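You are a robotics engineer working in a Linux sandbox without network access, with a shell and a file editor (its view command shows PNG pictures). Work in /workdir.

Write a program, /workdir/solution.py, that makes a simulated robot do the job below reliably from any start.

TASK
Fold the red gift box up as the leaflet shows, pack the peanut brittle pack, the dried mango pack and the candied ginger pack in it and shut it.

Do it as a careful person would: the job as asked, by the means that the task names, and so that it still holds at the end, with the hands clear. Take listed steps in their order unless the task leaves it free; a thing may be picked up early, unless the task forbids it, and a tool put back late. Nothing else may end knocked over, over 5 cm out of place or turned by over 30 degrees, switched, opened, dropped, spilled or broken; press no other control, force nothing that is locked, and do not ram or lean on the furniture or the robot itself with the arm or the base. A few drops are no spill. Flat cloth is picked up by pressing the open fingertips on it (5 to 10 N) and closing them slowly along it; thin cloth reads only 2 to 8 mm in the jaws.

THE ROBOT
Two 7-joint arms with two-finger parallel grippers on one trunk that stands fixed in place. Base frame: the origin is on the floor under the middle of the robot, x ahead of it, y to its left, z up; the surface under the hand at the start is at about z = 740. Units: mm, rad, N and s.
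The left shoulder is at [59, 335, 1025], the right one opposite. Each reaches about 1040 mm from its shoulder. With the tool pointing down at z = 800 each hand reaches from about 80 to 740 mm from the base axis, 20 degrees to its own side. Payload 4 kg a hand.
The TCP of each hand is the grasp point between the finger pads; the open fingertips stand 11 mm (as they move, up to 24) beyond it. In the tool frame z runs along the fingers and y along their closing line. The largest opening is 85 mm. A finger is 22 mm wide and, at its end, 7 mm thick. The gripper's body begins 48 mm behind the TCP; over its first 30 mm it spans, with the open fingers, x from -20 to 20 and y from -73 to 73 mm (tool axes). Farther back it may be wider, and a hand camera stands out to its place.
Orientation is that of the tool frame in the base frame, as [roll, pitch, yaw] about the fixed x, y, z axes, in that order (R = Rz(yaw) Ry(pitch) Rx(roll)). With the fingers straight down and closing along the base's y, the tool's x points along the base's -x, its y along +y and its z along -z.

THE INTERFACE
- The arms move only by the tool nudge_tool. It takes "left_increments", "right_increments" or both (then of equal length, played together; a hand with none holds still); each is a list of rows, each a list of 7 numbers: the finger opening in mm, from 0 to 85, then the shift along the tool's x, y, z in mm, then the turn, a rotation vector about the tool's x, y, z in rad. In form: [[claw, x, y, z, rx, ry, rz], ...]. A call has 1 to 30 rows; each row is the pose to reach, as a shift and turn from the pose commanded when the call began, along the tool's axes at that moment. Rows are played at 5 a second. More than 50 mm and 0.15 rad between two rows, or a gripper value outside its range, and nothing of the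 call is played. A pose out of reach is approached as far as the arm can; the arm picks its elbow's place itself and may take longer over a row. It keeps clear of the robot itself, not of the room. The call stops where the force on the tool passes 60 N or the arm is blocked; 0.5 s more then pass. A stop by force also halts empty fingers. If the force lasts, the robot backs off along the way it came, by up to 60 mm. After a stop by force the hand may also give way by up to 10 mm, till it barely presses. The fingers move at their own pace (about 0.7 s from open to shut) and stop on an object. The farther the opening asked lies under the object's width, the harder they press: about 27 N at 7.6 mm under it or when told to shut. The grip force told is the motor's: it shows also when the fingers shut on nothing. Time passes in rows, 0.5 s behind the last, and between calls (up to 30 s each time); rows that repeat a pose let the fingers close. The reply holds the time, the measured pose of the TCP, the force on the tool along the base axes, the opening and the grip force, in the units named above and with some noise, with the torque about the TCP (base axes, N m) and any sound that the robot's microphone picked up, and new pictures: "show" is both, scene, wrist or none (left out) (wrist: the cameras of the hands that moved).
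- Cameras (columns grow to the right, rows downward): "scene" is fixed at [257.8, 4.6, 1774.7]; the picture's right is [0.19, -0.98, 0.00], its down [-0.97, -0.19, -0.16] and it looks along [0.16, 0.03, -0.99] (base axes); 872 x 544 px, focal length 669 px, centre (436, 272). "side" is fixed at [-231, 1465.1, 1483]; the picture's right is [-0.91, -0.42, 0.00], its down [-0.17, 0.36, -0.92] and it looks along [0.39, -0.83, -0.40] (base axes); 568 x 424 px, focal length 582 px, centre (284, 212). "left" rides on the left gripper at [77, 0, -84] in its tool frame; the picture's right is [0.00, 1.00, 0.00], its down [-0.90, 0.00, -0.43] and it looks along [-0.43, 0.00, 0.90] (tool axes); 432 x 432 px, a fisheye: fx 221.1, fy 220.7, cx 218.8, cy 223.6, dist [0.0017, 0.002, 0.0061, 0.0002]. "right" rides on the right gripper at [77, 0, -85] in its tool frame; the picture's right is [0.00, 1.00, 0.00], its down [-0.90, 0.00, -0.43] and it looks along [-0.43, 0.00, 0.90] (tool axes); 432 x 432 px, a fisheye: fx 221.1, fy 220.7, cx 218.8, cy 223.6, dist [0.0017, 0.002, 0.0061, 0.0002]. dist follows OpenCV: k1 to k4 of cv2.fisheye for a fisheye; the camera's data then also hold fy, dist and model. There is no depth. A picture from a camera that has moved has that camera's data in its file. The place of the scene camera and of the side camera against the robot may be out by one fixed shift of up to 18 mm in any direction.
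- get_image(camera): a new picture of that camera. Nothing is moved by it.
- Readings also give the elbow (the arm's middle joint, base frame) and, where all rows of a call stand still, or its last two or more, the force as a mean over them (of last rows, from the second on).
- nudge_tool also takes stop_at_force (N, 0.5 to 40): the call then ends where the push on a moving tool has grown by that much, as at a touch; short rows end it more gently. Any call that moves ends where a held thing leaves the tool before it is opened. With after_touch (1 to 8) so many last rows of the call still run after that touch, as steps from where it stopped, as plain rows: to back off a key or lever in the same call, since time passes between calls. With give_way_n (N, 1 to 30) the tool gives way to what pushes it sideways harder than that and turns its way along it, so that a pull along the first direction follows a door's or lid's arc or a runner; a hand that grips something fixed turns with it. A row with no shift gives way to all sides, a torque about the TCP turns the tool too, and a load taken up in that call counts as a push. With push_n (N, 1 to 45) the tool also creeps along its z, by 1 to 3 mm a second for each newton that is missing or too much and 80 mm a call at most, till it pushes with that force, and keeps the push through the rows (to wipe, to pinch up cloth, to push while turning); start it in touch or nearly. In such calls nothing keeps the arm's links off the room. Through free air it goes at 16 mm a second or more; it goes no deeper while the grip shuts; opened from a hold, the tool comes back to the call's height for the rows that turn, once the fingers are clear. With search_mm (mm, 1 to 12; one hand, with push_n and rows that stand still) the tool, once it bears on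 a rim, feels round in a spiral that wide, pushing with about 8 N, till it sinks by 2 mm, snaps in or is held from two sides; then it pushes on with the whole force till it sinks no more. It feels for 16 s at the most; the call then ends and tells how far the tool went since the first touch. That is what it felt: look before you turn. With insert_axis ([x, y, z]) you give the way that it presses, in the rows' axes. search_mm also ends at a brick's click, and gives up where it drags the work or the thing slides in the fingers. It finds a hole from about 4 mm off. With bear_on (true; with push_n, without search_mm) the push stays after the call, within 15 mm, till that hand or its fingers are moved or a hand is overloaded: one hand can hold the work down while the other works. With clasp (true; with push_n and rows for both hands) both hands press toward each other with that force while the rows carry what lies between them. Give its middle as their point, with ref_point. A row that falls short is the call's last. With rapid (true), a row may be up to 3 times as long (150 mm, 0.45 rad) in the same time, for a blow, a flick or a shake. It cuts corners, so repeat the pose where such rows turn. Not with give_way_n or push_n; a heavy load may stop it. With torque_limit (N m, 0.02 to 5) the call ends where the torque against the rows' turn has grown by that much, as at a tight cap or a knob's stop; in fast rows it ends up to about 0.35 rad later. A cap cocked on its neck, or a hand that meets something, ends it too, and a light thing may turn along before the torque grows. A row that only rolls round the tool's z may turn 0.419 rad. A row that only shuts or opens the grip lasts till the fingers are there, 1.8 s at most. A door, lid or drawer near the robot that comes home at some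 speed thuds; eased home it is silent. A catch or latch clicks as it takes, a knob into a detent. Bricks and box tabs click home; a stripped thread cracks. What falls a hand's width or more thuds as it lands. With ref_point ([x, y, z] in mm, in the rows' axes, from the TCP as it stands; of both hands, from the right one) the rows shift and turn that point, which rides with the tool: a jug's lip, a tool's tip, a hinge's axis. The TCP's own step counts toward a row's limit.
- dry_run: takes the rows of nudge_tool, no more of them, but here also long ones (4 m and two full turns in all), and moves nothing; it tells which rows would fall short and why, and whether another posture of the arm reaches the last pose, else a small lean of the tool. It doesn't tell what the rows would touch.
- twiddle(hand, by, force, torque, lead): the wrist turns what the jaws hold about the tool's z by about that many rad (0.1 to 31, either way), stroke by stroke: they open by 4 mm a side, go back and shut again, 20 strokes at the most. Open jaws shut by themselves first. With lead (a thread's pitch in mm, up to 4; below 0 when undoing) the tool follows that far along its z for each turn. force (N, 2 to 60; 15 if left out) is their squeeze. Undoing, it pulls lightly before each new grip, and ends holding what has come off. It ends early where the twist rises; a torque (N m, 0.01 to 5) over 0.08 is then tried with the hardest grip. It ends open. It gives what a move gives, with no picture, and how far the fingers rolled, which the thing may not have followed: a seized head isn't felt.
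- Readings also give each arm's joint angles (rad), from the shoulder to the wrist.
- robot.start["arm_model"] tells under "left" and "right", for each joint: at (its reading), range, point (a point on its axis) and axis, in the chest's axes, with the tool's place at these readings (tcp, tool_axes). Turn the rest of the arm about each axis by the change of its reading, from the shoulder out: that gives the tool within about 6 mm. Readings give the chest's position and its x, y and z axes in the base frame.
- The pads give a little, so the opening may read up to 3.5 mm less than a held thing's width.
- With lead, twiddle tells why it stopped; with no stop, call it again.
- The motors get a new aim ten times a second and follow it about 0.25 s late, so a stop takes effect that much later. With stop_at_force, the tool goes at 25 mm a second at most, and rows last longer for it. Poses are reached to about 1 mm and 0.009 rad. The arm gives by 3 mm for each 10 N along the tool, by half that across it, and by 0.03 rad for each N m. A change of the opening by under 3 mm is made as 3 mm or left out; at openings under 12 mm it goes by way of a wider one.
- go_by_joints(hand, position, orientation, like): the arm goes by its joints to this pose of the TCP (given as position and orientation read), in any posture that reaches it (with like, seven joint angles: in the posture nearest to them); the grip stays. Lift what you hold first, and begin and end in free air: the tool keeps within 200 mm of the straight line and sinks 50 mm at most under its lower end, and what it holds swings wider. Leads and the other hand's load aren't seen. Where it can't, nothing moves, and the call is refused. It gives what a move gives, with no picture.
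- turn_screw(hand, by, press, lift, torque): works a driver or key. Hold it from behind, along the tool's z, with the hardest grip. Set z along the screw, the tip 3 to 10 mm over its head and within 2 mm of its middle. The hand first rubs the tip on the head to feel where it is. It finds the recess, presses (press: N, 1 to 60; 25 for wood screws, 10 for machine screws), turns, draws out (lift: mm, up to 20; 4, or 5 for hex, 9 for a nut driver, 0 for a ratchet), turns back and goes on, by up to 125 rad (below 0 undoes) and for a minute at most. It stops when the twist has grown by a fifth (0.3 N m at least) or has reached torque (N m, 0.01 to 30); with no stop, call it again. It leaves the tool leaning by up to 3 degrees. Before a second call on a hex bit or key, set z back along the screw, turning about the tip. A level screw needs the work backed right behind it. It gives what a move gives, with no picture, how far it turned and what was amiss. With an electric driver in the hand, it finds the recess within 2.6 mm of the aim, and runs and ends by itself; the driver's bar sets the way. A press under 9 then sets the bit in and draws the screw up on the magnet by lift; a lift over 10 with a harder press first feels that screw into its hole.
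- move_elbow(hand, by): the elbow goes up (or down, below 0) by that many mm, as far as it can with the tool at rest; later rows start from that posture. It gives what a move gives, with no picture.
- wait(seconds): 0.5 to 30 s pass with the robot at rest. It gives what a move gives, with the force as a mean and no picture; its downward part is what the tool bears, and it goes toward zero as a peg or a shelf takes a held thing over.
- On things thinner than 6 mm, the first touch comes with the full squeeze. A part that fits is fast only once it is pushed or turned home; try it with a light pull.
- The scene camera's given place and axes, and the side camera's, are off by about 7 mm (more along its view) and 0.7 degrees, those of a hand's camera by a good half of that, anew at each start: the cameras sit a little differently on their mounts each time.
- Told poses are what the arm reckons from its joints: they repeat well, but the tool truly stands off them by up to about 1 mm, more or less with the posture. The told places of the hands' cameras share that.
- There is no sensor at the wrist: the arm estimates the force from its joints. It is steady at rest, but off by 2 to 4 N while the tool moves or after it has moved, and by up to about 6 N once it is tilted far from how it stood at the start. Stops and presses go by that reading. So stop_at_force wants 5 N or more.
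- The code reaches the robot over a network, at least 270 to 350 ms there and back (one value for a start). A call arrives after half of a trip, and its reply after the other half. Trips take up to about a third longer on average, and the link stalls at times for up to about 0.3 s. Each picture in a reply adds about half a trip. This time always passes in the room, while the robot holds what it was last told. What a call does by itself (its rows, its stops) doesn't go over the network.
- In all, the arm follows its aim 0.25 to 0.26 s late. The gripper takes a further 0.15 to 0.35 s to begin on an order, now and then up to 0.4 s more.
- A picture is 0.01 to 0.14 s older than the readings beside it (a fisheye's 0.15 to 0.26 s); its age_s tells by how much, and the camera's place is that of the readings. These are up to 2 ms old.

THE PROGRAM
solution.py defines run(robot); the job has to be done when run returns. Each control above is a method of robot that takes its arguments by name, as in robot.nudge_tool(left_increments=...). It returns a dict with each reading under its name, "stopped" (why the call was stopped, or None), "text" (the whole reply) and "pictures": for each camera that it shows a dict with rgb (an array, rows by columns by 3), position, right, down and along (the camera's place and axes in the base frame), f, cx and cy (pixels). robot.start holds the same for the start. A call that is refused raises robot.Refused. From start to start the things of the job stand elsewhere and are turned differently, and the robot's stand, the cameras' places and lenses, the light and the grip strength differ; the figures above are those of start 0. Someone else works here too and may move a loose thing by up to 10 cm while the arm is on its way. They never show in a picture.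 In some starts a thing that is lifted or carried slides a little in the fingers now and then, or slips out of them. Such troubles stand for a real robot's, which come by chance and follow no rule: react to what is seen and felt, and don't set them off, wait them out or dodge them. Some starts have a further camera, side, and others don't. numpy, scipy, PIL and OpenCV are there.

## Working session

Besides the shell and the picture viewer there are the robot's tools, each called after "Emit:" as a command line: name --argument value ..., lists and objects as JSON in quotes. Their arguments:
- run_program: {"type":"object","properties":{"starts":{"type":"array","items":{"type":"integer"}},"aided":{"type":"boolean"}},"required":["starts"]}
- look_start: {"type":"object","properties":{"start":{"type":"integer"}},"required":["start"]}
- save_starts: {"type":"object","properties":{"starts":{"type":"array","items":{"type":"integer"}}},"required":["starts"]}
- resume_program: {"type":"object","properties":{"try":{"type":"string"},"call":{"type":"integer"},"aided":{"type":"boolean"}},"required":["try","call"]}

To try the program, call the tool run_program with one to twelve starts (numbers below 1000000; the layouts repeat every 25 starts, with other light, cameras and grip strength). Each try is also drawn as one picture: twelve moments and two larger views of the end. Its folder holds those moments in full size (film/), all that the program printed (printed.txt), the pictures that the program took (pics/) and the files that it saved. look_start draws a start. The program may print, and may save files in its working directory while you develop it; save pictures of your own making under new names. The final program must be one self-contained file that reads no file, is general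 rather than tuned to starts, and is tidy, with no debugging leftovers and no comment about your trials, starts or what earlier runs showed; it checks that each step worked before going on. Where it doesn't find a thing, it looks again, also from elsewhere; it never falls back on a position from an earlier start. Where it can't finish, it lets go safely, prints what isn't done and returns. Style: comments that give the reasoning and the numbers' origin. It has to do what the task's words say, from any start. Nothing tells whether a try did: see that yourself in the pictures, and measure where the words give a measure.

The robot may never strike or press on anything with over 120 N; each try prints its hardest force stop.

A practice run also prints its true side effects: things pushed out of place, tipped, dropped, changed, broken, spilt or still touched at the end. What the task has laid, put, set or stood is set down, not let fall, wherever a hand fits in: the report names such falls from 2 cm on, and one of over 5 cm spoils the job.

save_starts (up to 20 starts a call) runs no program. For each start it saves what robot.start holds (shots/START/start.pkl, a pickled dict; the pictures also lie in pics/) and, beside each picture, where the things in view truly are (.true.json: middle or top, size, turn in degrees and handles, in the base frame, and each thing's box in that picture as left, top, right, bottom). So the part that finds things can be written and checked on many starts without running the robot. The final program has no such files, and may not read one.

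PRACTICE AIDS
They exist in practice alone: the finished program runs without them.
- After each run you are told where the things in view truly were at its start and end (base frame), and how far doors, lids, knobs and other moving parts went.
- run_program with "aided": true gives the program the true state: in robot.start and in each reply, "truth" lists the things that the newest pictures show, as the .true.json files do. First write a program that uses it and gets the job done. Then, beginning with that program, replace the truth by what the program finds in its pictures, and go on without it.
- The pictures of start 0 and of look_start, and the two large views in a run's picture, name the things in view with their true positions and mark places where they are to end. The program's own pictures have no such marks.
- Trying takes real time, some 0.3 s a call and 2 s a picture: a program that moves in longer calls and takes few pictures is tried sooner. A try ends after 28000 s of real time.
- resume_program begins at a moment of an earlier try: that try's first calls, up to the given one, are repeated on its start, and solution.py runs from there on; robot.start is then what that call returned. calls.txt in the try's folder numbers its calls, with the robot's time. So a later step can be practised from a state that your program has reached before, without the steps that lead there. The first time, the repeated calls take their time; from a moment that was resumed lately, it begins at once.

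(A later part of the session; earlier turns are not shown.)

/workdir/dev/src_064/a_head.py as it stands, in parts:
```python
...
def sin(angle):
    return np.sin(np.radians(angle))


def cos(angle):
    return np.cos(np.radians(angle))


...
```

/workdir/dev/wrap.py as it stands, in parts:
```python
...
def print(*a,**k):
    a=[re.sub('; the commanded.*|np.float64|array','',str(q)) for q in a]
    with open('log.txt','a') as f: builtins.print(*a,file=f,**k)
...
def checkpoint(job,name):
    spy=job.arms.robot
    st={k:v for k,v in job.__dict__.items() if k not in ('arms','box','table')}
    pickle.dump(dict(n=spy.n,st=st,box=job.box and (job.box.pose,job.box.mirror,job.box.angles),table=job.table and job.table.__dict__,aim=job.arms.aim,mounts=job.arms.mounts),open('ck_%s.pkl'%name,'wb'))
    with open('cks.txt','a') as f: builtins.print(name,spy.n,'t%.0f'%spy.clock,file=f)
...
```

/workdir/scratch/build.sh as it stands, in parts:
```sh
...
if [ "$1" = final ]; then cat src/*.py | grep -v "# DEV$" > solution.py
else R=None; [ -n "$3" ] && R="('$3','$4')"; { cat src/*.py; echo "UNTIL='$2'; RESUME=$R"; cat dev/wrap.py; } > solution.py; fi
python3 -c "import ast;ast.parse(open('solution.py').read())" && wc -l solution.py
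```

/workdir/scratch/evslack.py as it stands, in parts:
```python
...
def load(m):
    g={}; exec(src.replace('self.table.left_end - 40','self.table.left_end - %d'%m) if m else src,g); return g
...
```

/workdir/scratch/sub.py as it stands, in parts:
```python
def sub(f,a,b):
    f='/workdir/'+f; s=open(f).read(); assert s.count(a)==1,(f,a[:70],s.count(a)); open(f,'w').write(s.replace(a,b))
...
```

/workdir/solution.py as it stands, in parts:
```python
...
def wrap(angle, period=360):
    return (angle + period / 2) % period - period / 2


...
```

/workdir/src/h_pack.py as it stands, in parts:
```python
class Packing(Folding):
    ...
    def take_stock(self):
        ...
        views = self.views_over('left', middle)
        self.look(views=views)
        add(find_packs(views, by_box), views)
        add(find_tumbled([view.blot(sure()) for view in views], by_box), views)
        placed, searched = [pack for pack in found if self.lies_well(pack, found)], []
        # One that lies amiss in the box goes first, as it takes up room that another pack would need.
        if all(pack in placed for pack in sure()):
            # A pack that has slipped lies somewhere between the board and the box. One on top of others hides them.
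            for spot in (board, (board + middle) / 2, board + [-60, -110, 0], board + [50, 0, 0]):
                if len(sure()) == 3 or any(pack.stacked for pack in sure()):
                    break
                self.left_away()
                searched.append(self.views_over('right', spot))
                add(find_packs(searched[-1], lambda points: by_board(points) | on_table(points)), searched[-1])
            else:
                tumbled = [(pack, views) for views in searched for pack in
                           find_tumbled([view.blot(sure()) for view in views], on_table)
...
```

```bash
cd /workdir && for r in runs/065*; do echo == $r; grep -v '^ c\|TEXT\|STOP.*drag' $r/log.txt | cut -c1-190; done
```

```text
== runs/065_start205
c25 0 3 p z18 t0 P0.78 | d z18 t0 P0.82 | c z18 t0 P0.72
packing: DROP
c57 0 3 p z29 t90 B0.91 e[-14, 2, -16] y3 | d z18 t0 P0.79 | c z18 t0 P0.70
packing: DROP
c89 0 3 p z29 t90 B0.94 e[-12, 1, -16] y2 | d z18 t0 P0.79 | c z29 t90 B0.78
drag [44 40  0]
c117 0 3 p z29 t90 B0.81 | d z18 t0 P0.79 | c z29 t90 B0.76 e[-4, -2, -5] y2
drag [ 0 12  0]
c147 0 3 p z29 t90 B0.91 e[-11, 0, -11] y1 | d z18 t0 P0.78 | c z29 t90 B0.78 e[-5, -2, -3] y3
c182 1 2 p z29 t90 B0.90 e[-15, -1, -15] y1 | d[49, -12, 13] t0 P*0.94 | c z29 t90 B0.82 e[-5, -3, -5] y4
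c216 2 1 p z29 t90 B0.90 e[-9, 1, -10] y0 | d[49, -11, 13] t0 P*0.94 | c[-13, -13, 24] t90 E*0.98
  STOP c231 carry 2 (right hand): the force on the tool changed by as much as 
setting a pack down: stopped in row 2 (right hand): the force on the tool changed by as much as was asked
c237 1 1 p[-26, -17, 24] t90 U0.76 e[-4, 10, 8] y4 | d[49, -12, 13] t0 P*0.93 | c[3, -13, 24] t90 U0.76 e[-1, -19, 8] y5
c256 1 1 p[-22, -25, 24] t90 P0.86 e[0, 9, -5] y1 | d[49, -12, 13] t0 P*0.93 | c[-2, -23, 24] t90 P0.86 e[1, -11, -5] y1
packing: the pack is not where it was seen
c264 1 2 p[-22, -24, 24] t90 U0.97 e[0, 9, 0] y0 | d[49, -12, 13] t0 P*0.94 | c[-2, -23, 24] t90 U0.97 e[1, -11, 0] y0
  STOP c276 carry 3 (right hand): the force on the tool changed by as much as 
setting a pack down: stopped in row 3 (right hand): the force on the tool changed by as much as was asked
c283 1 2 p[-21, -27, 24] t90 U0.97 e[-1, 9, -1] y1 | d[49, -12, 13] t0 P*0.93 | c[-1, -25, 24] t90 U0.97 e[1, -11, -1] y1
  STOP c295 carry 3 (right hand): the force on the tool changed by as much as 
setting a pack down: stopped in row 3 (right hand): the force on the tool changed by as much as was asked
c301 1 1 p[-23, -26, 24] t90 P0.76 e[-2, 14, 16] y3 | d[49, -11, 13] t0 P*0.94 | c[-1, -25, 24] t90 P0.76 e[-1, -8, 16] y3
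packing: the pack has slipped out
c315 1 2 p[-15, -27, 13] t180 U0.76 e[0, -4, -8] y2 | d[55, -10, 13] t0 P*0.90 e[1, 3, -5] y1 | c[24, -26, 24] t90 U0.68 e[-1, -7, -8] y6
packing: the pack is not where it was seen
c323 1 2 p[-15, -27, 13] t180 U0.76 e[0, -4, -8] y2 | d[55, -10, 13] t0 P*0.90 e[1, 3, -5] y1 | c[24, -26, 24] t90 U0.69 e[-2, -7, -7] y5
packing: the pack is not where it was seen
c349 1 2 p[-15, -27, 13] t180 U0.75 e[0, -4, -7] y1 | d[55, -10, 13] t0 P*0.89 e[1, 3, -4] y1 | c[24, -26, 24] t90 U0.69 e[-1, -7, -13] y4
packing: the pack is not where it was seen
c373 1 1 p[-15, -28, 13] t180 U0.75 e[-1, -4, -7] y2 | d[55, -11, 13] t0 P*0.90 e[1, 3, -5] y1 | c[24, -26, 24] t90 MISSED
  STOP c377 pick 1 (right hand): the force on the tool changed by as much as 
packing: a jaw has come down on something
c400 1 1 p[-15, -27, 13] t180 U0.94 e[0, -2, -6] y1 | d[64, -9, 13] t0 U*0.69 e[-1, -11, 7] y-9 | c[34, -25, 24] t90 U*0.69 e[-14, 20, -15] y-9
drag [-12   8   0]
c428 2 0 p[-26, -18, 13] t180 U*0.99 | d[64, -10, 13] t0 U*0.69 e[-1, -10, 5] y-9 | c[34, -25, 24] t90 MISSED
packing: no pack was found
FAILED Failed('packing')
end c428 t1017 elbow (494.1, 'hover') end 788.0
== runs/065_start209
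c25 0 3 p z18 t0 P0.82 | d z18 t0 P0.83 | c z18 t0 P0.77
packing: DROP
c45 0 3 p z18 t0 P0.81 | d z18 t0 P0.80 | c z18 t0 P0.74
drag [-12  16   0]
c61 0 3 p z18 t0 P0.81 | d z18 t0 P0.82 | c z18 t0 P0.76
packing: DROP
c81 0 3 p z28 t25 P0.64 e[-2, 2, -6] y-4 | d z18 t0 P0.82 | c z18 t0 P0.80
drag [ 0 28  0]
c97 0 3 p z18 t0 P0.74 | d z18 t0 P0.85 | c z18 t0 P0.72
packing: DROP
c119 0 2 p z18 t0 P0.67 e[0, -1, 23] y12 | d z38 t0 P0.67 e[-2, -1, 3] y-4 | c z18 t0 P0.70
packing: DROP
c139 0 2 p z18 t0 MISSED | d z38 t0 P0.65 e[-3, -1, -4] y8 | c z18 t0 P0.72
drag [-8  0  0]
c155 0 2 p z18 t0 P0.66 e[-19, 0, 11] y-5 | d z38 t0 P0.66 e[-3, 0, -9] y8 | c z18 t0 P0.74
drag [ 0 16  0]
c171 0 2 p z18 t0 MISSED | d z38 t0 P0.67 e[-2, -3, -3] y-6 | c z18 t0 P0.73
c194 1 2 p z18 t0 P0.79 | d[49, -10, 13] t0 P*0.95 | c z18 t0 P0.69 e[-2, -2, 4] y1
drag [ 0 24  0]
c210 1 2 p z18 t0 P0.80 | d[48, -10, 13] t0 P*0.95 | c z18 t0 P0.76
c233 2 1 p[-12, -6, 13] t0 P*0.92 | d[49, -10, 13] t0 P*0.94 | c z18 t0 P0.76
c255 3 0 p[9, -6, 13] t0 P*0.82 | d[52, -10, 13] t0 P*0.91 | c[-54, -6, 13] t0 P*0.95
placed [([-54.,  -7.,  22.]), ([ 51., -10.,  23.]), ([ 9., -6., 22.])]
Traceback (most recent call last):
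  File "solution.py", line 1703, in run
    checkpoint(job,f.__name__)
    ~~~~~~~~~~^^^^^^^^^^^^^^^^
  File "solution.py", line 1682, in checkpoint
    pickle.dump(dict(n=spy.n,st=st,box=job.box and (job.box.pose,job.box.mirror,job.box.angles),table=job.table and job.table.__dict__,aim=job.arms.aim,mounts=job.arms.mounts),open('ck_%s.pk
    ~~~~~~~~~~~^^^^^^^^^^^^^^^^^^^^^^^^^^^^^^^^^^^^^^^^^^^^^^^^^^^^^^^^^^^^^^^^^^^^^^^^^^^^^^^^^^^^^^^^^^^^^^^^^^^^^^^^^^^^^^^^^^^^^^^^^^^^^^^^^^^^^^^^^^^^^^^^^^^^^^^^^^^^^^^^^^^^^^^^^^^^^^^
_pickle.PicklingError: Can't pickle <class '<run_path>.Pack'>: import of module '<run_path>' failed

end c255 t582 elbow (427.2, 'hover') end 737.0
== runs/065_start214
c25 0 3 p z18 t0 P0.81 | d z18 t0 P0.87 | c z18 t0 P0.84 e[0, 0, -6] y0
packing: DROP
c57 0 3 p z18 t0 MISSED | d z18 t0 P0.86 e[-1, 0, -4] y0 | c z18 t0 P0.84 e[0, 1, -7] y0
packing: DROP
c89 0 1 p z18 t0 MISSED | d z18 t0 MISSED | c z18 t0 P0.83 e[0, 2, -5] y0
c124 1 0 p z18 t0 MISSED | d z18 t0 MISSED | c z18 t0 MISSED
packing: no pack was found
c146 1 0 p z18 t0 MISSED | d z18 t0 MISSED | c z18 t0 MISSED
packing: no pack was found
c168 1 1 p z18 t0 MISSED | d z18 t0 MISSED | c z18 t0 MISSED
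packing: the pack is not where it was seen
c194 1 0 p z18 t0 MISSED | d z18 t0 MISSED | c z18 t0 MISSED
packing: no pack was found
c216 1 1 p z18 t0 MISSED | d z18 t0 MISSED | c z18 t0 MISSED
  STOP c220 pick 1 (right hand): the force on the tool changed by as much as 
packing: a jaw has come down on something
c243 1 1 p z10 t180 U0.63 e[2, 17, -8] y-13 | d z10 t180 MISSED | c[47, -11, 13] t0 P*0.95
  STOP c247 pick 1 (right hand): the force on the tool changed by as much as 
packing: a jaw has come down on something
c270 1 1 p z10 t180 U0.63 e[2, 17, -8] y-13 | d z10 t180 MISSED | c[47, -11, 13] t0 P*0.95
  STOP c274 pick 1 (right hand): the force on the tool changed by as much as 
packing: a jaw has come down on something
c297 1 1 p z10 t180 E0.62 e[-3, 17, 17] y-20 | d z10 t180 MISSED | c[47, -11, 13] t0 P*0.95
packing: the pack is not where it was seen
c321 1 0 p z10 t180 MISSED | d z10 t180 MISSED | c[47, -11, 13] t0 P*0.95
packing: no pack was found
c343 1 1 p z10 t180 E0.62 e[-3, 16, 18] y-21 | d z10 t180 MISSED | c[47, -11, 13] t0 P*0.95
packing: the pack is not where it was seen
c367 1 1 p z10 t180 E0.61 e[-3, 16, 18] y-20 | d z10 t180 MISSED | c[47, -11, 13] t0 P*0.95
packing: the pack is not where it was seen
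c393 1 1 p z10 t180 U0.63 e[3, 15, -7] y-12 | d z10 t180 MISSED | c[47, -11, 13] t0 P*0.95
  STOP c397 pick 1 (right hand): the force on the tool changed by as much as 
packing: a jaw has come down on something
c420 1 1 p z10 t180 U0.63 e[2, 16, -8] y-12 | d z10 t180 MISSED | c[47, -11, 13] t0 P*0.95
packing: the pack is not where it was seen
c445 1 1 p z10 t180 U0.63 e[2, 15, -8] y-12 | d z10 t180 MISSED | c[47, -11, 13] t0 P*0.95
  STOP c449 pick 1 (right hand): the force on the tool changed by as much as 
packing: a jaw has come down on something
c472 1 1 p z10 t180 U0.65 e[2, 14, -8] y-11 | d z10 t180 MISSED | c[47, -11, 13] t0 P*0.95
  STOP c476 pick 1 (right hand): the force on the tool changed by as much as 
packing: a jaw has come down on something
FAILED Failed('packing')
end c476 t1057 elbow (449.0, 'left_away') end 740.0
== runs/065_start217
c25 0 3 p z18 t0 P0.77 | d z18 t0 P0.83 | c z18 t0 P0.82
packing: DROP
c49 0 3 p z27 t30 P0.61 e[-6, 3, -13] y0 | d z18 t0 P0.81 | c z18 t0 P0.73
drag [20 12  0]
c65 0 3 p z18 t0 P0.82 | d z18 t0 P0.81 | c z18 t0 P0.74
packing: DROP
c97 0 3 p z18 t0 P0.80 | d z21 t90 B0.95 | c z18 t0 P0.76
drag [16  4  0]
c125 0 3 p z18 t0 P0.79 | d z21 t90 B0.96 | c z18 t0 P0.78
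packing: DROP
c153 0 2 p z52 t0 P0.62 | d z21 t90 P0.62 e[-17, -2, 18] y0 | c z18 t0 P0.70 e[2, -4, 4] y3
packing: DROP
c185 0 2 p z49 t90 MISSED | d z21 t90 U0.60 e[0, -10, 0] y3 | c z18 t0 MISSED
packing: the pack is not where it was seen
c211 0 2 p z49 t90 MISSED | d z21 t90 U0.60 e[0, -11, 2] y5 | c z18 t0 MISSED
packing: the pack is not where it was seen
c237 0 1 p z49 t90 MISSED | d z21 t90 MISSED | c z18 t0 MISSED
packing: the pack is not where it was seen
c261 0 1 p z49 t90 MISSED | d z21 t90 MISSED | c z18 t0 MISSED
packing: the pack is not where it was seen
c285 0 1 p z49 t90 MISSED | d z21 t90 MISSED | c z18 t0 MISSED
packing: the pack is not where it was seen
c309 0 2 p z49 t90 MISSED | d z21 t90 MISSED | c z18 t0 P0.59 e[18, -17, 11] y8
packing: the pack is not where it was seen
c333 0 1 p z49 t90 MISSED | d z21 t90 MISSED | c z18 t0 MISSED
packing: the pack is not where it was seen
c357 0 2 p z49 t90 MISSED | d z21 t90 MISSED | c z18 t0 P0.59 e[19, -17, 10] y8
packing: the pack is not where it was seen
c381 0 1 p z49 t90 MISSED | d z21 t90 MISSED | c z18 t0 MISSED
packing: the pack is not where it was seen
c405 0 1 p z49 t90 MISSED | d z21 t90 MISSED | c z18 t0 MISSED
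packing: the pack is not where it was seen
c429 0 2 p z49 t90 MISSED | d z21 t90 MISSED | c z18 t0 P0.60 e[18, -17, 10] y8
packing: the pack is not where it was seen
c455 0 1 p z49 t90 MISSED | d z21 t90 MISSED | c z18 t0 MISSED
packing: the pack is not where it was seen
FAILED Failed('packing')
end c457 t1060 elbow (496.9, 'left_away') end 788.0
```

```bash
cd /workdir && python3 - <<'EOF'
import json,glob,numpy as np
for no in range(25):
    fs=glob.glob('shots/%d/pics/*.true.json'%no)+glob.glob('shots/%d/*.true.json'%no); T={}
    for f in fs:
        d=json.load(open(f)); d=d['things'] if isinstance(d,dict) and 'things' in d else d
        for t in d: T[t['name']]=t
    if 'gift box leaflet' not in T or 'sweets board' not in T: print(no,'n/a',len(fs)); continue
    L=T['gift box leaflet']; b=np.array(T['sweets board']['centre']); a=np.radians(L['yaw']); R=np.array([[np.cos(a),-np.sin(a)],[np.sin(a),np.cos(a)]])
    pts=np.array([[u*L['size'][0]/2,v*L['size'][1]/2] for u in np.linspace(-1,1,11) for v in (-1,1)])@R.T+L['centre'][:2]
    cam=b[:2]+[100,55]; print(no,b[:2],L['size'],'%.0f'%np.linalg.norm(pts-cam,axis=1).min(),'r%.0f'%np.hypot(b[0]+23,b[1]-55),end=' | ')
EOF
sed -n 35,143p src/e_arms.py
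```

```text
0 [ 459. -213.] [420.0, 193.0, 265.0] 133 r551 | 1 n/a 4
2 [ 363. -157.] [420.0, 193.0, 265.0] 127 r440 | 3 n/a 4
4 [ 329. -164.] [420.0, 193.0, 265.0] 98 r415 | 5 [ 508. -180.] [420.0, 193.0, 265.0] 147 r581 | 6 n/a 4
7 n/a 4
8 [ 398. -219.] [420.0, 193.0, 265.0] 116 r502 | 9 [ 444. -217.] [420.0, 193.0, 265.0] 52 r540 | 10 [ 436. -269.] [420.0, 193.0, 265.0] 131 r562 | 11 n/a 4
12 n/a 4
13 [ 555. -404.] [420.0, 193.0, 265.0] 165 r738 | 14 n/a 4
15 n/a 4
16 n/a 4
17 n/a 4
18 [ 337. -305.] [420.0, 193.0, 265.0] 197 r509 | 19 n/a 4
20 n/a 4
21 n/a 4
22 [ 409. -161.] [420.0, 193.0, 265.0] 95 r483 | 23 n/a 4
24 [ 413. -175.] [420.0, 193.0, 265.0] 107 r493 |     def __init__(self, robot):
        self.robot, self.reply, self.clicks = robot, robot.start, 0
        self.mounts = {hand: np.zeros(6) for hand in HANDS}
        self.aim = {hand: np.zeros(7) for hand in HANDS}
        self.aim = {hand: self.measured(hand) for hand in HANDS}

    def measured(self, hand):
        axes = Rotation.from_euler('xyz', self.reply[hand + '_orientation']).as_matrix()
        back, heading = -axes[:, 2], self.aim[hand][3]
        lean = back[:2] / (np.hypot(*back[:2]) + 1e-9) * np.degrees(np.arccos(min(back[2], 1)))
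        camera = turn([-lean[1], lean[0], 0], -1) @ axes[:, 0]
        heading += wrap(np.degrees(np.arctan2(camera[1], camera[0])) - heading)
        return np.r_[self.reply[hand + '_position'], heading, lean, np.clip(self.reply[hand + '_opening'], 0, 85)]

    def force(self, hand):
        return np.array(self.reply[hand + '_contact_force'], float)

    def view(self, hand):
        return View(self.robot.get_image(camera=hand)['pictures'][hand], self.mounts[hand])

    def wait(self, seconds):
        self.reply = self.robot.wait(seconds=seconds)

    def unwind(self, hand, position):
        """Goes to heading 0 by the joints, elbow up: from there the wrist can roll 140 either way."""
        pose = np.r_[position, 0, 0, 0, self.aim[hand][6]]
        self.reply = self.robot.go_by_joints(
            hand=hand, position=pose[:3].tolist(), like=[0, 0.4, 0, 1.5, 0, 1.3, 0],
            orientation=Rotation.from_matrix(attitude(0, (0, 0))).as_euler('xyz').tolist())
        self.aim[hand] = pose

    def untangle(self, hand, limit):
        """Row by row the elbow wanders off, which shows in joints 3 and 5. If the shoulder or the wrist then
        passes through straight, it flips and a joint runs to its end. Unwinding on the spot cures both."""
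        _, shoulder, upper_arm, _, forearm, wrist, _ = self.reply[hand + '_joint angles']
        if max(abs(upper_arm), abs(forearm)) > limit or min(shoulder, wrist) < -0.3:
            with suppress(self.robot.Refused):
                self.unwind(hand, self.aim[hand][:3])
                self.wait(0.5)

    def raise_elbow(self, hand):
        with suppress(self.robot.Refused):
            self.reply = self.robot.move_elbow(hand=hand, by=200)

    def path(self, hand, way, step):
        """The way cut into rows of at most step mm and 8 degrees (a row may have 50 and 8.6)."""
        path = [self.aim[hand]]
        for goal in way:
            change = goal - path[-1]
            count = max(np.linalg.norm(change[:3]) / step, (abs(change[3]) + np.hypot(*change[4:6])) / 8, 1)
            path += [np.r_[pose[:6], goal[6]] for pose in np.linspace(path[-1], goal, int(count + 1.999))[1:]]
        return path[1:]

    def rows(self, hand, path):
        aim = self.aim[hand]
        back = attitude(aim[3], aim[4:6]).T
        return [np.r_[pose[6], back @ (pose[:3] - aim[:3]),
                      Rotation.from_matrix(back @ attitude(pose[3], pose[4:6])).as_rotvec()].tolist() for pose in path]

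    def go(self, ways, step=45, carrying=False, **options):
        """Moves the hands along their ways together. A stop raises Upset."""
        hitches = 0
        while any(ways.values()):
            paths = {hand: self.path(hand, way, step) for hand, way in ways.items() if way}
            # At 8 degrees a row, 20 rows stay under the half turn that a rotation vector can tell.
            turning = any(abs(pose[3] - self.aim[hand][3]) > 160 for hand in paths for pose in paths[hand][:30])
            count = min(max(map(len, paths.values())), 20 if turning else 30)
            played = {hand: (path + path[-1:] * count)[:count] for hand, path in paths.items()}
            self.reply = self.robot.nudge_tool(
                **{hand + '_increments': self.rows(hand, path) for hand, path in played.items()}, **options)
            stopped, text = self.reply['stopped'], self.reply['text']
            self.clicks += text.count('click')
            # Card that slides off a pad is reported like a lost load, and a row that falls short ends
            # its call too. In both cases the way goes on from the next row.
            slid = not carrying and re.search(r'row (\d+).*held thing left', stopped or '')
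            hitch = slid or re.search(r'out of reach.*?row (\d+)', text)
            count, hitches = (int(hitch.group(1)), hitches + 1) if hitch else (count, hitches)
            ways = {}
            for hand in HANDS:
                path = paths.get(hand, [self.aim[hand]])
                self.aim[hand], ways[hand] = path[:count][-1].copy(), path[count:] or path[-1:] * bool(slid)
                # A stop makes the measured pose the commanded one, for a hand that stood still too.
                if stopped or hand + ' hand out of reach' in text:
                    self.aim[hand][:6] = self.measured(hand)[:6]
            if stopped and not slid or hitches > 8:
                raise Upset(stopped or 'the way is out of reach')

    def move(self, hand, way, **options):
        self.go({hand: way}, **options)

    def settle(self):
        """In free air a hand must be where it is aimed; if it is not, the aim has been lost track of."""
        for hand in HANDS:
            if np.abs(self.measured(hand) - self.aim[hand])[:6].max() > 2.5:
                self.aim[hand][:6] = self.measured(hand)[:6]

    def lift_off(self, height, hands=HANDS):
        """Takes the load off the hands where they stand, lets go of any card and raises them straight up."""
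        ways = {}
        for hand in hands:
            pose = self.measured(hand)
            pinches = pose[6] > self.aim[hand][6] + 1.5
            pose[6] = min(pose[6] + 25, 85) if pinches else self.aim[hand][6]
            rise = max(height - pose[2], 45 * pinches)
            if rise > 0:
                ways[hand] = [pose] * (5 if pinches else 0) + [raised(pose, 6), raised(pose, rise)]
                if hand == 'left' and pose[5] > 0:    # leant toward the room's wall, it rights itself on the way
                    ways[hand][-1][5] /= 2
        self.go(ways)
```

```bash
cd /workdir && PYTHONPATH=scratch python3 - <<'EOF'
from sub import *
sub('src/h_pack.py',"board + [50, 0, 0]):","board + [100, -30, 0]):")
sub('dev/wrap.py',"if k not in ('arms','box','table')}","if k not in ('arms','box','table','missed')}")
EOF
{ cat src/*.py; echo "UNTIL=None; RESUME=None; DROPS=2; SEED=2; NEAR='rim'"; cat dev/wrap.py dev/exp5.py; } > solution.py; python3 -m py_compile solution.py && echo ok
```

```text
ok
```

Emit:
run_program --starts '[0,1,2,3,4,6]' --aided true

```text
start 0: the program ran to its end; ended at 897 s after 443 calls; force stops 0; side effects: none; picture: runs/066_start0/film.png
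truly, at the start (base frame, mm): red gift box middle [404.0, 297.0, 741.0], turned -175.0 degrees; peanut brittle pack middle [481.0, -138.0, 758.0], turned 163.0 degrees; red gift box inside top [404.0, 295.0, 743.0], turned -175.0 degrees; dried mango pack middle [459.0, -213.0, 758.0], turned 163.0 degrees; candied ginger pack middle [436.0, -288.0, 758.0], turned 163.0 degrees; red gift box left back ear middle [527.0, 209.0, 741.0], turned to 0.0 degrees (shut 90.0, open 0.0); red gift box left side middle [519.0, 306.0, 741.0], turned to 0.0 degrees (shut 90.0, open 0.0); sweets board middle [459.0, -213.0, 744.0], turned 163.0 degrees; red gift box back wall middle [412.0, 199.0, 741.0], turned to -0.0 degrees (shut 90.0, open 0.0); red gift box left lid wing middle [524.0, 112.0, 741.0], turned to 0.0 degrees (shut 90.0, open 0.0); gift box leaflet middle [726.0, 165.0, 873.0], turned -91.0 degrees; red gift box lid middle [419.0, 106.0, 741.0], turned to -0.0 degrees (shut 90.0, open 0.0); red gift box left front ear middle [511.0, 406.0, 741.0], turned to -0.0 degrees (shut 90.0, open 0.0); red gift box front wall middle [396.0, 395.0, 741.0], turned to -0.0 degrees (shut 90.0, open 0.0); red gift box lid flap middle [426.0, 18.0, 741.0], turned to 0.0 degrees (shut 90.0, open 0.0); red gift box right back ear middle [297.0, 191.0, 741.0], turned to 0.0 degrees (shut 90.0, open 0.0)
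truly, at the end (base frame, mm): red gift box middle [429.0, 247.0, 741.0], turned -174.0 degrees; peanut brittle pack middle [480.0, 231.0, 764.0], turned 96.0 degrees; red gift box inside top [429.0, 245.0, 743.0], turned -174.0 degrees; dried mango pack middle [438.0, 233.0, 753.0], turned 96.0 degrees; candied ginger pack middle [375.0, 223.0, 753.0], turned 96.0 degrees; red gift box inner wall middle [420.0, 331.0, 792.0], turned to 63.4 degrees (shut 90.0, open 0.0); red gift box wall top middle [418.0, 353.0, 780.0], turned to 47.4 degrees (shut 90.0, open 0.0); red gift box right lid wing middle [344.0, 45.0, 762.0], turned to 0.2 degrees (shut 90.0, open 0.0); red gift box right front ear middle [360.0, 312.0, 765.0], turned to 87.5 degrees (shut 90.0, open 0.0); red gift box lid middle [448.0, 58.0, 761.0], turned to 8.2 degrees (shut 90.0, open 0.0); red gift box lid flap middle [457.0, -25.0, 787.0], turned to 20.7 degrees (shut 90.0, open 0.0); red gift box front wall middle [419.0, 337.0, 759.0], turned to 46.0 degrees (shut 90.0, open 0.0); red gift box right back ear middle [372.0, 166.0, 765.0], turned to 82.5 degrees (shut 90.0, open 0.0); red gift box back wall middle [439.0, 149.0, 743.0], turned to 4.7 degrees (shut 90.0, open 0.0); red gift box left front ear middle [483.0, 325.0, 765.0], turned to 87.6 degrees (shut 90.0, open 0.0); red gift box right side middle [338.0, 237.0, 766.0], turned to 90.7 degrees (shut 90.0, open 0.0)
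truly, parts that move: red gift box left back ear turns from 90 (shut) to 0 (open) degrees: 0 at the start, -74.9 to 146.9 on the way, 81.2 at the end; red gift box left side turns from 90 (shut) to 0 (open) degrees: 0 at the start, 0 to 159.7 on the way, 90.7 at the end; red gift box back wall turns from 90 (shut) to 0 (open) degrees: -0 at the start, -0.9 to 70.5 on the way, 4.7 at the end; red gift box left lid wing turns from 90 (shut) to 0 (open) degrees: 0 at the start, 0 to 0.2 on the way, 0.2 at the end; red gift box lid turns from 90 (shut) to 0 (open) degrees: -0 at the start, -0 to 26.6 on the way, 8.2 at the end; red gift box left front ear turns from 90 (shut) to 0 (open) degrees: -0 at the start, -75 to 148.9 on the way, 87.6 at the end; red gift box front wall turns from 90 (shut) to 0 (open) degrees: -0 at the start, -0.1 to 90.6 on the way, 46 at the end; red gift box lid flap turns from 90 (shut) to 0 (open) degrees: 0 at the start, -16 to 59.2 on the way, 20.7 at the end

start 1: the program ran to its end; ended at 1385 s after 743 calls; force stops 0; side effects: gb mango was dropped, not set down; peanut brittle pack was let fall 3 cm into its place; picture: runs/066_start1/film.png
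truly, at the start (base frame, mm): red gift box middle [509.0, 187.0, 741.0], turned -159.0 degrees; peanut brittle pack middle [654.0, -261.0, 758.0], turned 74.0 degrees; red gift box inside top [509.0, 185.0, 743.0], turned -159.0 degrees; dried mango pack middle [579.0, -239.0, 758.0], turned 74.0 degrees; candied ginger pack middle [504.0, -218.0, 758.0], turned 74.0 degrees; red gift box back wall middle [544.0, 95.0, 741.0], turned to -0.0 degrees (shut 90.0, open 0.0); red gift box right back ear middle [437.0, 54.0, 741.0], turned to 0.0 degrees (shut 90.0, open 0.0); red gift box right side middle [401.0, 145.0, 741.0], turned to 0.0 degrees (shut 90.0, open 0.0); red gift box left back ear middle [652.0, 137.0, 741.0], turned to 0.0 degrees (shut 90.0, open 0.0); red gift box left side middle [617.0, 229.0, 741.0], turned to 0.0 degrees (shut 90.0, open 0.0); red gift box lid middle [578.0, 8.0, 741.0], turned to -0.0 degrees (shut 90.0, open 0.0); red gift box front wall middle [473.0, 278.0, 741.0], turned to -0.0 degrees (shut 90.0, open 0.0); red gift box right lid wing middle [481.0, -32.0, 741.0], turned to 0.0 degrees (shut 90.0, open 0.0); red gift box left lid wing middle [677.0, 44.0, 741.0], turned to 0.0 degrees (shut 90.0, open 0.0); red gift box wall top middle [463.0, 304.0, 741.0], turned to -0.0 degrees (shut 90.0, open 0.0); red gift box right front ear middle [365.0, 238.0, 741.0], turned to -0.0 degrees (shut 90.0, open 0.0)
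truly, at the end (base frame, mm): red gift box middle [541.0, 198.0, 741.0], turned 178.0 degrees; peanut brittle pack middle [597.0, 203.0, 753.0], turned 84.0 degrees; red gift box inside top [541.0, 196.0, 743.0], turned 178.0 degrees; dried mango pack middle [541.0, 198.0, 753.0], turned 83.0 degrees; candied ginger pack middle [481.0, 208.0, 753.0], turned 91.0 degrees; red gift box right front ear middle [481.0, 271.0, 766.0], turned to 89.6 degrees (shut 90.0, open 0.0); red gift box wall top middle [544.0, 269.0, 791.0], turned to 71.0 degrees (shut 90.0, open 0.0); red gift box front wall middle [544.0, 272.0, 766.0], turned to 89.8 degrees (shut 90.0, open 0.0); red gift box inner wall middle [543.0, 265.0, 768.0], turned to 107.7 degrees (shut 90.0, open 0.0); red gift box lid flap middle [543.0, 261.0, 776.0], turned to 89.0 degrees (shut 90.0, open 0.0); red gift box right back ear middle [473.0, 130.0, 766.0], turned to 89.4 degrees (shut 90.0, open 0.0); red gift box back wall middle [538.0, 123.0, 766.0], turned to 87.2 degrees (shut 90.0, open 0.0); red gift box left front ear middle [606.0, 266.0, 766.0], turned to 89.6 degrees (shut 90.0, open 0.0); red gift box right side middle [449.0, 202.0, 766.0], turned to 89.8 degrees (shut 90.0, open 0.0); red gift box right lid wing middle [454.0, 198.0, 775.0], turned to 91.6 degrees (shut 90.0, open 0.0); red gift box left back ear middle [602.0, 125.0, 766.0], turned to 89.4 degrees (shut 90.0, open 0.0)
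truly, parts that move: red gift box back wall turns from 90 (shut) to 0 (open) degrees: -0 at the start, -0.9 to 90.5 on the way, 87.2 at the end; red gift box right back ear turns from 90 (shut) to 0 (open) degrees: 0 at the start, -76 to 148.4 on the way, 89.4 at the end; red gift box right side turns from 90 (shut) to 0 (open) degrees: 0 at the start, 0 to 160.1 on the way, 89.8 at the end; red gift box left back ear turns from 90 (shut) to 0 (open) degrees: 0 at the start, -74.4 to 148.2 on the way, 89.4 at the end; red gift box left side turns from 90 (shut) to 0 (open) degrees: 0 at the start, 0 to 159.6 on the way, 88.4 at the end; red gift box lid turns from 90 (shut) to 0 (open) degrees: -0 at the start, -0 to 92.2 on the way, 90.1 at the end; red gift box front wall turns from 90 (shut) to 0 (open) degrees: -0 at the start, -0.1 to 90.6 on the way, 89.8 at the end; red gift box right lid wing turns from 90 (shut) to 0 (open) degrees: 0 at the start, 0 to 164.6 on the way, 91.6 at the end

start 2: the program ran to its end; ended at 954 s after 470 calls; force stops 0; side effects: none; picture: runs/066_start2/film.png
truly, at the start (base frame, mm): red gift box middle [337.0, 224.0, 741.0], turned 4.0 degrees; peanut brittle pack middle [291.0, -127.0, 758.0], turned -113.0 degrees; red gift box inside top [337.0, 226.0, 743.0], turned 4.0 degrees; dried mango pack middle [363.0, -157.0, 758.0], turned -113.0 degrees; candied ginger pack middle [435.0, -187.0, 758.0], turned -113.0 degrees; gift box leaflet middle [674.0, 181.0, 873.0], turned -109.0 degrees; red gift box right side middle [453.0, 232.0, 741.0], turned to 0.0 degrees (shut 90.0, open 0.0); sweets board middle [363.0, -157.0, 744.0], turned -113.0 degrees; red gift box right back ear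 middle [446.0, 329.0, 741.0], turned to 0.0 degrees (shut 90.0, open 0.0); yellow t-shirt middle [691.0, -267.0, 772.0], its own corners (two of the hem, then the upper outer ends) [[589.0, -294.0, 742.0], [678.0, -309.0, 741.0], [764.0, -339.0, 743.0], [653.0, -174.0, 741.0]], the middle of its top edge [787.0, -233.0, 749.0], 23% lying open; red gift box right front ear middle [459.0, 132.0, 741.0], turned to -0.0 degrees (shut 90.0, open 0.0); red gift box back wall middle [331.0, 322.0, 741.0], turned to -0.0 degrees (shut 90.0, open 0.0); red gift box front wall middle [344.0, 126.0, 741.0], turned to -0.0 degrees (shut 90.0, open 0.0); red gift box right lid wing middle [429.0, 425.0, 741.0], turned to 0.0 degrees (shut 90.0, open 0.0); red gift box wall top middle [346.0, 98.0, 741.0], turned to -0.0 degrees (shut 90.0, open 0.0); red gift box inner wall middle [347.0, 72.0, 741.0], turned to 0.0 degrees (shut 90.0, open 0.0)
truly, at the end (base frame, mm): red gift box middle [385.0, 253.0, 741.0], turned -12.0 degrees; peanut brittle pack middle [437.0, 251.0, 753.0], turned -102.0 degrees; red gift box inside top [386.0, 255.0, 743.0], turned -12.0 degrees; dried mango pack middle [394.0, 255.0, 753.0], turned -102.0 degrees; candied ginger pack middle [333.0, 270.0, 753.0], turned -101.0 degrees; red gift box left front ear middle [310.0, 197.0, 766.0], turned to 89.6 degrees (shut 90.0, open 0.0); red gift box wall top middle [371.0, 184.0, 790.0], turned to 88.8 degrees (shut 90.0, open 0.0); red gift box front wall middle [370.0, 180.0, 766.0], turned to 89.4 degrees (shut 90.0, open 0.0); red gift box inner wall middle [371.0, 187.0, 766.0], turned to 90.4 degrees (shut 90.0, open 0.0); red gift box lid flap middle [372.0, 192.0, 769.0], turned to 86.7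 degrees (shut 90.0, open 0.0); red gift box left back ear middle [337.0, 336.0, 766.0], turned to 89.4 degrees (shut 90.0, open 0.0); red gift box back wall middle [401.0, 327.0, 766.0], turned to 87.4 degrees (shut 90.0, open 0.0); red gift box right front ear middle [432.0, 171.0, 766.0], turned to 89.6 degrees (shut 90.0, open 0.0); red gift box left side middle [296.0, 272.0, 766.0], turned to 89.5 degrees (shut 90.0, open 0.0); red gift box right back ear middle [463.0, 309.0, 766.0], turned to 89.4 degrees (shut 90.0, open 0.0); red gift box left lid wing middle [302.0, 275.0, 771.0], turned to 93.0 degrees (shut 90.0, open 0.0)
truly, parts that move: red gift box right side turns from 90 (shut) to 0 (open) degrees: 0 at the start, 0 to 159.9 on the way, 89.5 at the end; red gift box right back ear turns from 90 (shut) to 0 (open) degrees: 0 at the start, -75.5 to 150.8 on the way, 89.4 at the end; red gift box right front ear turns from 90 (shut) to 0 (open) degrees: -0 at the start, -75.5 to 149 on the way, 89.6 at the end; red gift box back wall turns from 90 (shut) to 0 (open) degrees: -0 at the start, -0.8 to 90.5 on the way, 87.4 at the end; red gift box front wall turns from 90 (shut) to 0 (open) degrees: -0 at the start, -0.1 to 90.6 on the way, 89.4 at the end; red gift box right lid wing turns from 90 (shut) to 0 (open) degrees: 0 at the start, 0 to 159.7 on the way, 91.2 at the end; red gift box wall top turns from 90 (shut) to 0 (open) degrees: -0 at the start, -0 to 90.5 on the way, 88.8 at the end; red gift box inner wall turns from 90 (shut) to 0 (open) degrees: 0 at the start, 0 to 125.3 on the way, 90.4 at the end

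start 3: the program ran to its end; ended at 995 s after 511 calls; force stops 0; side effects: none; picture: runs/066_start3/film.png
truly, at the start (base frame, mm): red gift box middle [492.0, 104.0, 741.0], turned 179.0 degrees; peanut brittle pack middle [470.0, -300.0, 758.0], turned -119.0 degrees; red gift box inside top [492.0, 102.0, 743.0], turned 179.0 degrees; dried mango pack middle [539.0, -338.0, 758.0], turned -119.0 degrees; candied ginger pack middle [607.0, -376.0, 758.0], turned -119.0 degrees; sweets board middle [539.0, -338.0, 744.0], turned -119.0 degrees; red gift box lid flap middle [486.0, -175.0, 741.0], turned to 0.0 degrees (shut 90.0, open 0.0); red gift box left lid wing middle [593.0, -92.0, 741.0], turned to 0.0 degrees (shut 90.0, open 0.0); red gift box lid middle [488.0, -87.0, 741.0], turned to -0.0 degrees (shut 90.0, open 0.0); red gift box right side middle [377.0, 107.0, 741.0], turned to 0.0 degrees (shut 90.0, open 0.0); red gift box back wall middle [490.0, 6.0, 741.0], turned to -0.0 degrees (shut 90.0, open 0.0); red gift box front wall middle [495.0, 202.0, 741.0], turned to -0.0 degrees (shut 90.0, open 0.0); red gift box right back ear middle [375.0, 9.0, 741.0], turned to 0.0 degrees (shut 90.0, open 0.0); red gift box right front ear middle [379.0, 207.0, 741.0], turned to -0.0 degrees (shut 90.0, open 0.0); red gift box wall top middle [495.0, 230.0, 741.0], turned to -0.0 degrees (shut 90.0, open 0.0); red gift box right lid wing middle [383.0, -88.0, 741.0], turned to 0.0 degrees (shut 90.0, open 0.0)
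truly, at the end (base frame, mm): red gift box middle [532.0, 115.0, 741.0], turned 173.0 degrees; peanut brittle pack middle [581.0, 98.0, 753.0], turned -97.0 degrees; red gift box inside top [532.0, 113.0, 743.0], turned 173.0 degrees; dried mango pack middle [538.0, 107.0, 753.0], turned -97.0 degrees; candied ginger pack middle [475.0, 113.0, 753.0], turned -97.0 degrees; red gift box right front ear middle [479.0, 193.0, 766.0], turned to 89.6 degrees (shut 90.0, open 0.0); red gift box wall top middle [541.0, 185.0, 790.0], turned to 85.8 degrees (shut 90.0, open 0.0); red gift box front wall middle [542.0, 188.0, 766.0], turned to 89.4 degrees (shut 90.0, open 0.0); red gift box inner wall middle [541.0, 181.0, 766.0], turned to 93.4 degrees (shut 90.0, open 0.0); red gift box lid flap middle [540.0, 177.0, 770.0], turned to 86.9 degrees (shut 90.0, open 0.0); red gift box right back ear middle [459.0, 53.0, 766.0], turned to 89.4 degrees (shut 90.0, open 0.0); red gift box back wall middle [522.0, 40.0, 766.0], turned to 87.4 degrees (shut 90.0, open 0.0); red gift box left front ear middle [603.0, 177.0, 766.0], turned to 89.6 degrees (shut 90.0, open 0.0); red gift box right side middle [441.0, 126.0, 766.0], turned to 89.5 degrees (shut 90.0, open 0.0); red gift box left back ear middle [587.0, 36.0, 766.0], turned to 89.4 degrees (shut 90.0, open 0.0); red gift box right lid wing middle [447.0, 122.0, 771.0], turned to 94.2 degrees (shut 90.0, open 0.0)
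truly, parts that move: red gift box lid flap turns from 90 (shut) to 0 (open) degrees: 0 at the start, -5 to 129.8 on the way, 86.9 at the end; red gift box left lid wing turns from 90 (shut) to 0 (open) degrees: 0 at the start, 0 to 165 on the way, 94.1 at the end; red gift box lid turns from 90 (shut) to 0 (open) degrees: -0 at the start, -2.9 to 92.7 on the way, 92.7 at the end; red gift box right side turns from 90 (shut) to 0 (open) degrees: 0 at the start, 0 to 159.6 on the way, 89.5 at the end; red gift box back wall turns from 90 (shut) to 0 (open) degrees: -0 at the start, -0.9 to 90.6 on the way, 87.4 at the end; red gift box front wall turns from 90 (shut) to 0 (open) degrees: -0 at the start, -0.1 to 90.6 on the way, 89.4 at the end; red gift box right back ear turns from 90 (shut) to 0 (open) degrees: 0 at the start, -74.5 to 148.5 on the way, 89.4 at the end; red gift box right front ear turns from 90 (shut) to 0 (open) degrees: -0 at the start, -74.5 to 147.1 on the way, 89.6 at the end

start 4: the program ran to its end; ended at 922 s after 487 calls; force stops 0; side effects: dried mango pack was let fall 2 cm into its place; picture: runs/066_start4/film.png
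truly, at the start (base frame, mm): red gift box middle [354.0, 330.0, 741.0], turned 1.0 degrees; peanut brittle pack middle [269.0, -214.0, 758.0], turned -50.0 degrees; red gift box inside top [354.0, 332.0, 743.0], turned 1.0 degrees; dried mango pack middle [329.0, -164.0, 758.0], turned -50.0 degrees; candied ginger pack middle [388.0, -113.0, 758.0], turned -50.0 degrees; red gift box right back ear middle [468.0, 430.0, 741.0], turned to 0.0 degrees (shut 90.0, open 0.0); red gift box right side middle [470.0, 332.0, 741.0], turned to 0.0 degrees (shut 90.0, open 0.0); red gift box right lid wing middle [456.0, 526.0, 741.0], turned to 0.0 degrees (shut 90.0, open 0.0); red gift box back wall middle [352.0, 428.0, 741.0], turned to -0.0 degrees (shut 90.0, open 0.0); red gift box right front ear middle [471.0, 232.0, 741.0], turned to -0.0 degrees (shut 90.0, open 0.0); red gift box lid middle [351.0, 521.0, 741.0], turned to -0.0 degrees (shut 90.0, open 0.0); red gift box front wall middle [355.0, 232.0, 741.0], turned to -0.0 degrees (shut 90.0, open 0.0); red gift box wall top middle [356.0, 204.0, 741.0], turned to -0.0 degrees (shut 90.0, open 0.0); sweets board middle [329.0, -164.0, 744.0], turned -50.0 degrees; red gift box inner wall middle [356.0, 177.0, 741.0], turned to 0.0 degrees (shut 90.0, open 0.0); gift box leaflet middle [661.0, 122.0, 873.0], turned -107.0 degrees
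truly, at the end (base frame, mm): red gift box middle [388.0, 224.0, 741.0], turned -14.0 degrees; peanut brittle pack middle [439.0, 222.0, 753.0], turned -103.0 degrees; red gift box inside top [388.0, 225.0, 743.0], turned -14.0 degrees; dried mango pack middle [395.0, 221.0, 753.0], turned -103.0 degrees; candied ginger pack middle [335.0, 243.0, 753.0], turned -105.0 degrees; red gift box left front ear middle [309.0, 171.0, 766.0], turned to 89.6 degrees (shut 90.0, open 0.0); red gift box wall top middle [370.0, 155.0, 790.0], turned to 87.2 degrees (shut 90.0, open 0.0); red gift box front wall middle [369.0, 152.0, 766.0], turned to 89.4 degrees (shut 90.0, open 0.0); red gift box inner wall middle [371.0, 159.0, 766.0], turned to 92.0 degrees (shut 90.0, open 0.0); red gift box lid flap middle [372.0, 163.0, 771.0], turned to 87.4 degrees (shut 90.0, open 0.0); red gift box left back ear middle [342.0, 309.0, 766.0], turned to 89.4 degrees (shut 90.0, open 0.0); red gift box back wall middle [406.0, 297.0, 766.0], turned to 87.3 degrees (shut 90.0, open 0.0); red gift box right front ear middle [431.0, 140.0, 766.0], turned to 89.6 degrees (shut 90.0, open 0.0); red gift box left side middle [299.0, 247.0, 766.0], turned to 89.5 degrees (shut 90.0, open 0.0); red gift box left lid wing middle [305.0, 249.0, 772.0], turned to 92.8 degrees (shut 90.0, open 0.0); red gift box right back ear middle [468.0, 277.0, 766.0], turned to 89.4 degrees (shut 90.0, open 0.0)
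truly, parts that move: red gift box right back ear turns from 90 (shut) to 0 (open) degrees: 0 at the start, -74.6 to 147.9 on the way, 89.4 at the end; red gift box right side turns from 90 (shut) to 0 (open) degrees: 0 at the start, 0 to 159.6 on the way, 89 at the end; red gift box right lid wing turns from 90 (shut) to 0 (open) degrees: 0 at the start, 0 to 164.1 on the way, 93.3 at the end; red gift box back wall turns from 90 (shut) to 0 (open) degrees: -0 at the start, -0.8 to 90.5 on the way, 87.3 at the end; red gift box right front ear turns from 90 (shut) to 0 (open) degrees: -0 at the start, -74.6 to 148.1 on the way, 89.6 at the end; red gift box lid turns from 90 (shut) to 0 (open) degrees: -0 at the start, -2.9 to 92.3 on the way, 92.1 at the end; red gift box front wall turns from 90 (shut) to 0 (open) degrees: -0 at the start, -0.1 to 90.6 on the way, 89.4 at the end; red gift box wall top turns from 90 (shut) to 0 (open) degrees: -0 at the start, -0.6 to 88.5 on the way, 87.2 at the end

start 6: the program ran to its end; ended at 1086 s after 569 calls; force stops 0; side effects: none; picture: runs/066_start6/film.png
truly, at the start (base frame, mm): red gift box middle [449.0, 204.0, 741.0], turned -167.0 degrees; peanut brittle pack middle [340.0, -207.0, 758.0], turned -103.0 degrees; red gift box inside top [450.0, 202.0, 743.0], turned -167.0 degrees; dried mango pack middle [416.0, -224.0, 758.0], turned -103.0 degrees; candied ginger pack middle [492.0, -242.0, 758.0], turned -103.0 degrees; sweets board middle [416.0, -224.0, 744.0], turned -103.0 degrees; red gift box lid flap middle [512.0, -69.0, 741.0], turned to 0.0 degrees (shut 90.0, open 0.0); red gift box back wall middle [471.0, 108.0, 741.0], turned to -0.0 degrees (shut 90.0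, open 0.0); red gift box right back ear middle [359.0, 83.0, 741.0], turned to 0.0 degrees (shut 90.0, open 0.0); red gift box right side middle [336.0, 178.0, 741.0], turned to 0.0 degrees (shut 90.0, open 0.0); red gift box right lid wing middle [390.0, -9.0, 741.0], turned to 0.0 degrees (shut 90.0, open 0.0); red gift box lid middle [492.0, 17.0, 741.0], turned to -0.0 degrees (shut 90.0, open 0.0); red gift box left back ear middle [584.0, 134.0, 741.0], turned to 0.0 degrees (shut 90.0, open 0.0); yellow t-shirt middle [741.0, -367.0, 772.0], its own corners (two of the hem, then the upper outer ends) [[639.0, -394.0, 742.0], [728.0, -408.0, 741.0], [814.0, -439.0, 743.0], [703.0, -273.0, 741.0]], the middle of its top edge [837.0, -333.0, 749.0], 23% lying open; red gift box left side middle [562.0, 230.0, 741.0], turned to 0.0 degrees (shut 90.0, open 0.0); red gift box front wall middle [427.0, 300.0, 741.0], turned to -0.0 degrees (shut 90.0, open 0.0)
truly, at the end (base frame, mm): red gift box middle [445.0, 194.0, 741.0], turned -166.0 degrees; peanut brittle pack middle [496.0, 202.0, 753.0], turned -75.0 degrees; red gift box inside top [446.0, 192.0, 743.0], turned -166.0 degrees; dried mango pack middle [451.0, 195.0, 753.0], turned -75.0 degrees; candied ginger pack middle [395.0, 176.0, 753.0], turned -75.0 degrees; red gift box right front ear middle [367.0, 247.0, 766.0], turned to 89.6 degrees (shut 90.0, open 0.0); red gift box wall top middle [428.0, 262.0, 790.0], turned to 85.8 degrees (shut 90.0, open 0.0); red gift box front wall middle [427.0, 266.0, 766.0], turned to 89.4 degrees (shut 90.0, open 0.0); red gift box inner wall middle [429.0, 259.0, 766.0], turned to 93.3 degrees (shut 90.0, open 0.0); red gift box lid flap middle [430.0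, 254.0, 771.0], turned to 87.4 degrees (shut 90.0, open 0.0); red gift box right back ear middle [400.0, 109.0, 766.0], turned to 89.4 degrees (shut 90.0, open 0.0); red gift box back wall middle [463.0, 121.0, 766.0], turned to 87.3 degrees (shut 90.0, open 0.0); red gift box left front ear middle [489.0, 277.0, 766.0], turned to 89.6 degrees (shut 90.0, open 0.0); red gift box right side middle [356.0, 171.0, 766.0], turned to 89.5 degrees (shut 90.0, open 0.0); red gift box left back ear middle [525.0, 140.0, 766.0], turned to 89.4 degrees (shut 90.0, open 0.0); red gift box right lid wing middle [363.0, 169.0, 772.0], turned to 93.3 degrees (shut 90.0, open 0.0)
truly, parts that move: red gift box lid flap turns from 90 (shut) to 0 (open) degrees: 0 at the start, -5.5 to 129.3 on the way, 87.4 at the end; red gift box back wall turns from 90 (shut) to 0 (open) degrees: -0 at the start, -0.9 to 90.5 on the way, 87.3 at the end; red gift box right back ear turns from 90 (shut) to 0 (open) degrees: 0 at the start, -76.3 to 147.9 on the way, 89.4 at the end; red gift box right side turns from 90 (shut) to 0 (open) degrees: 0 at the start, 0 to 160.2 on the way, 89.5 at the end; red gift box right lid wing turns from 90 (shut) to 0 (open) degrees: 0 at the start, 0 to 163.9 on the way, 93.3 at the end; red gift box lid turns from 90 (shut) to 0 (open) degrees: -0 at the start, -0.2 to 92.2 on the way, 92.2 at the end; red gift box left back ear turns from 90 (shut) to 0 (open) degrees: 0 at the start, -75.4 to 148.4 on the way, 89.4 at the end; red gift box left side turns from 90 (shut) to 0 (open) degrees: 0 at the start, 0 to 159.9 on the way, 89.5 at the end
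```

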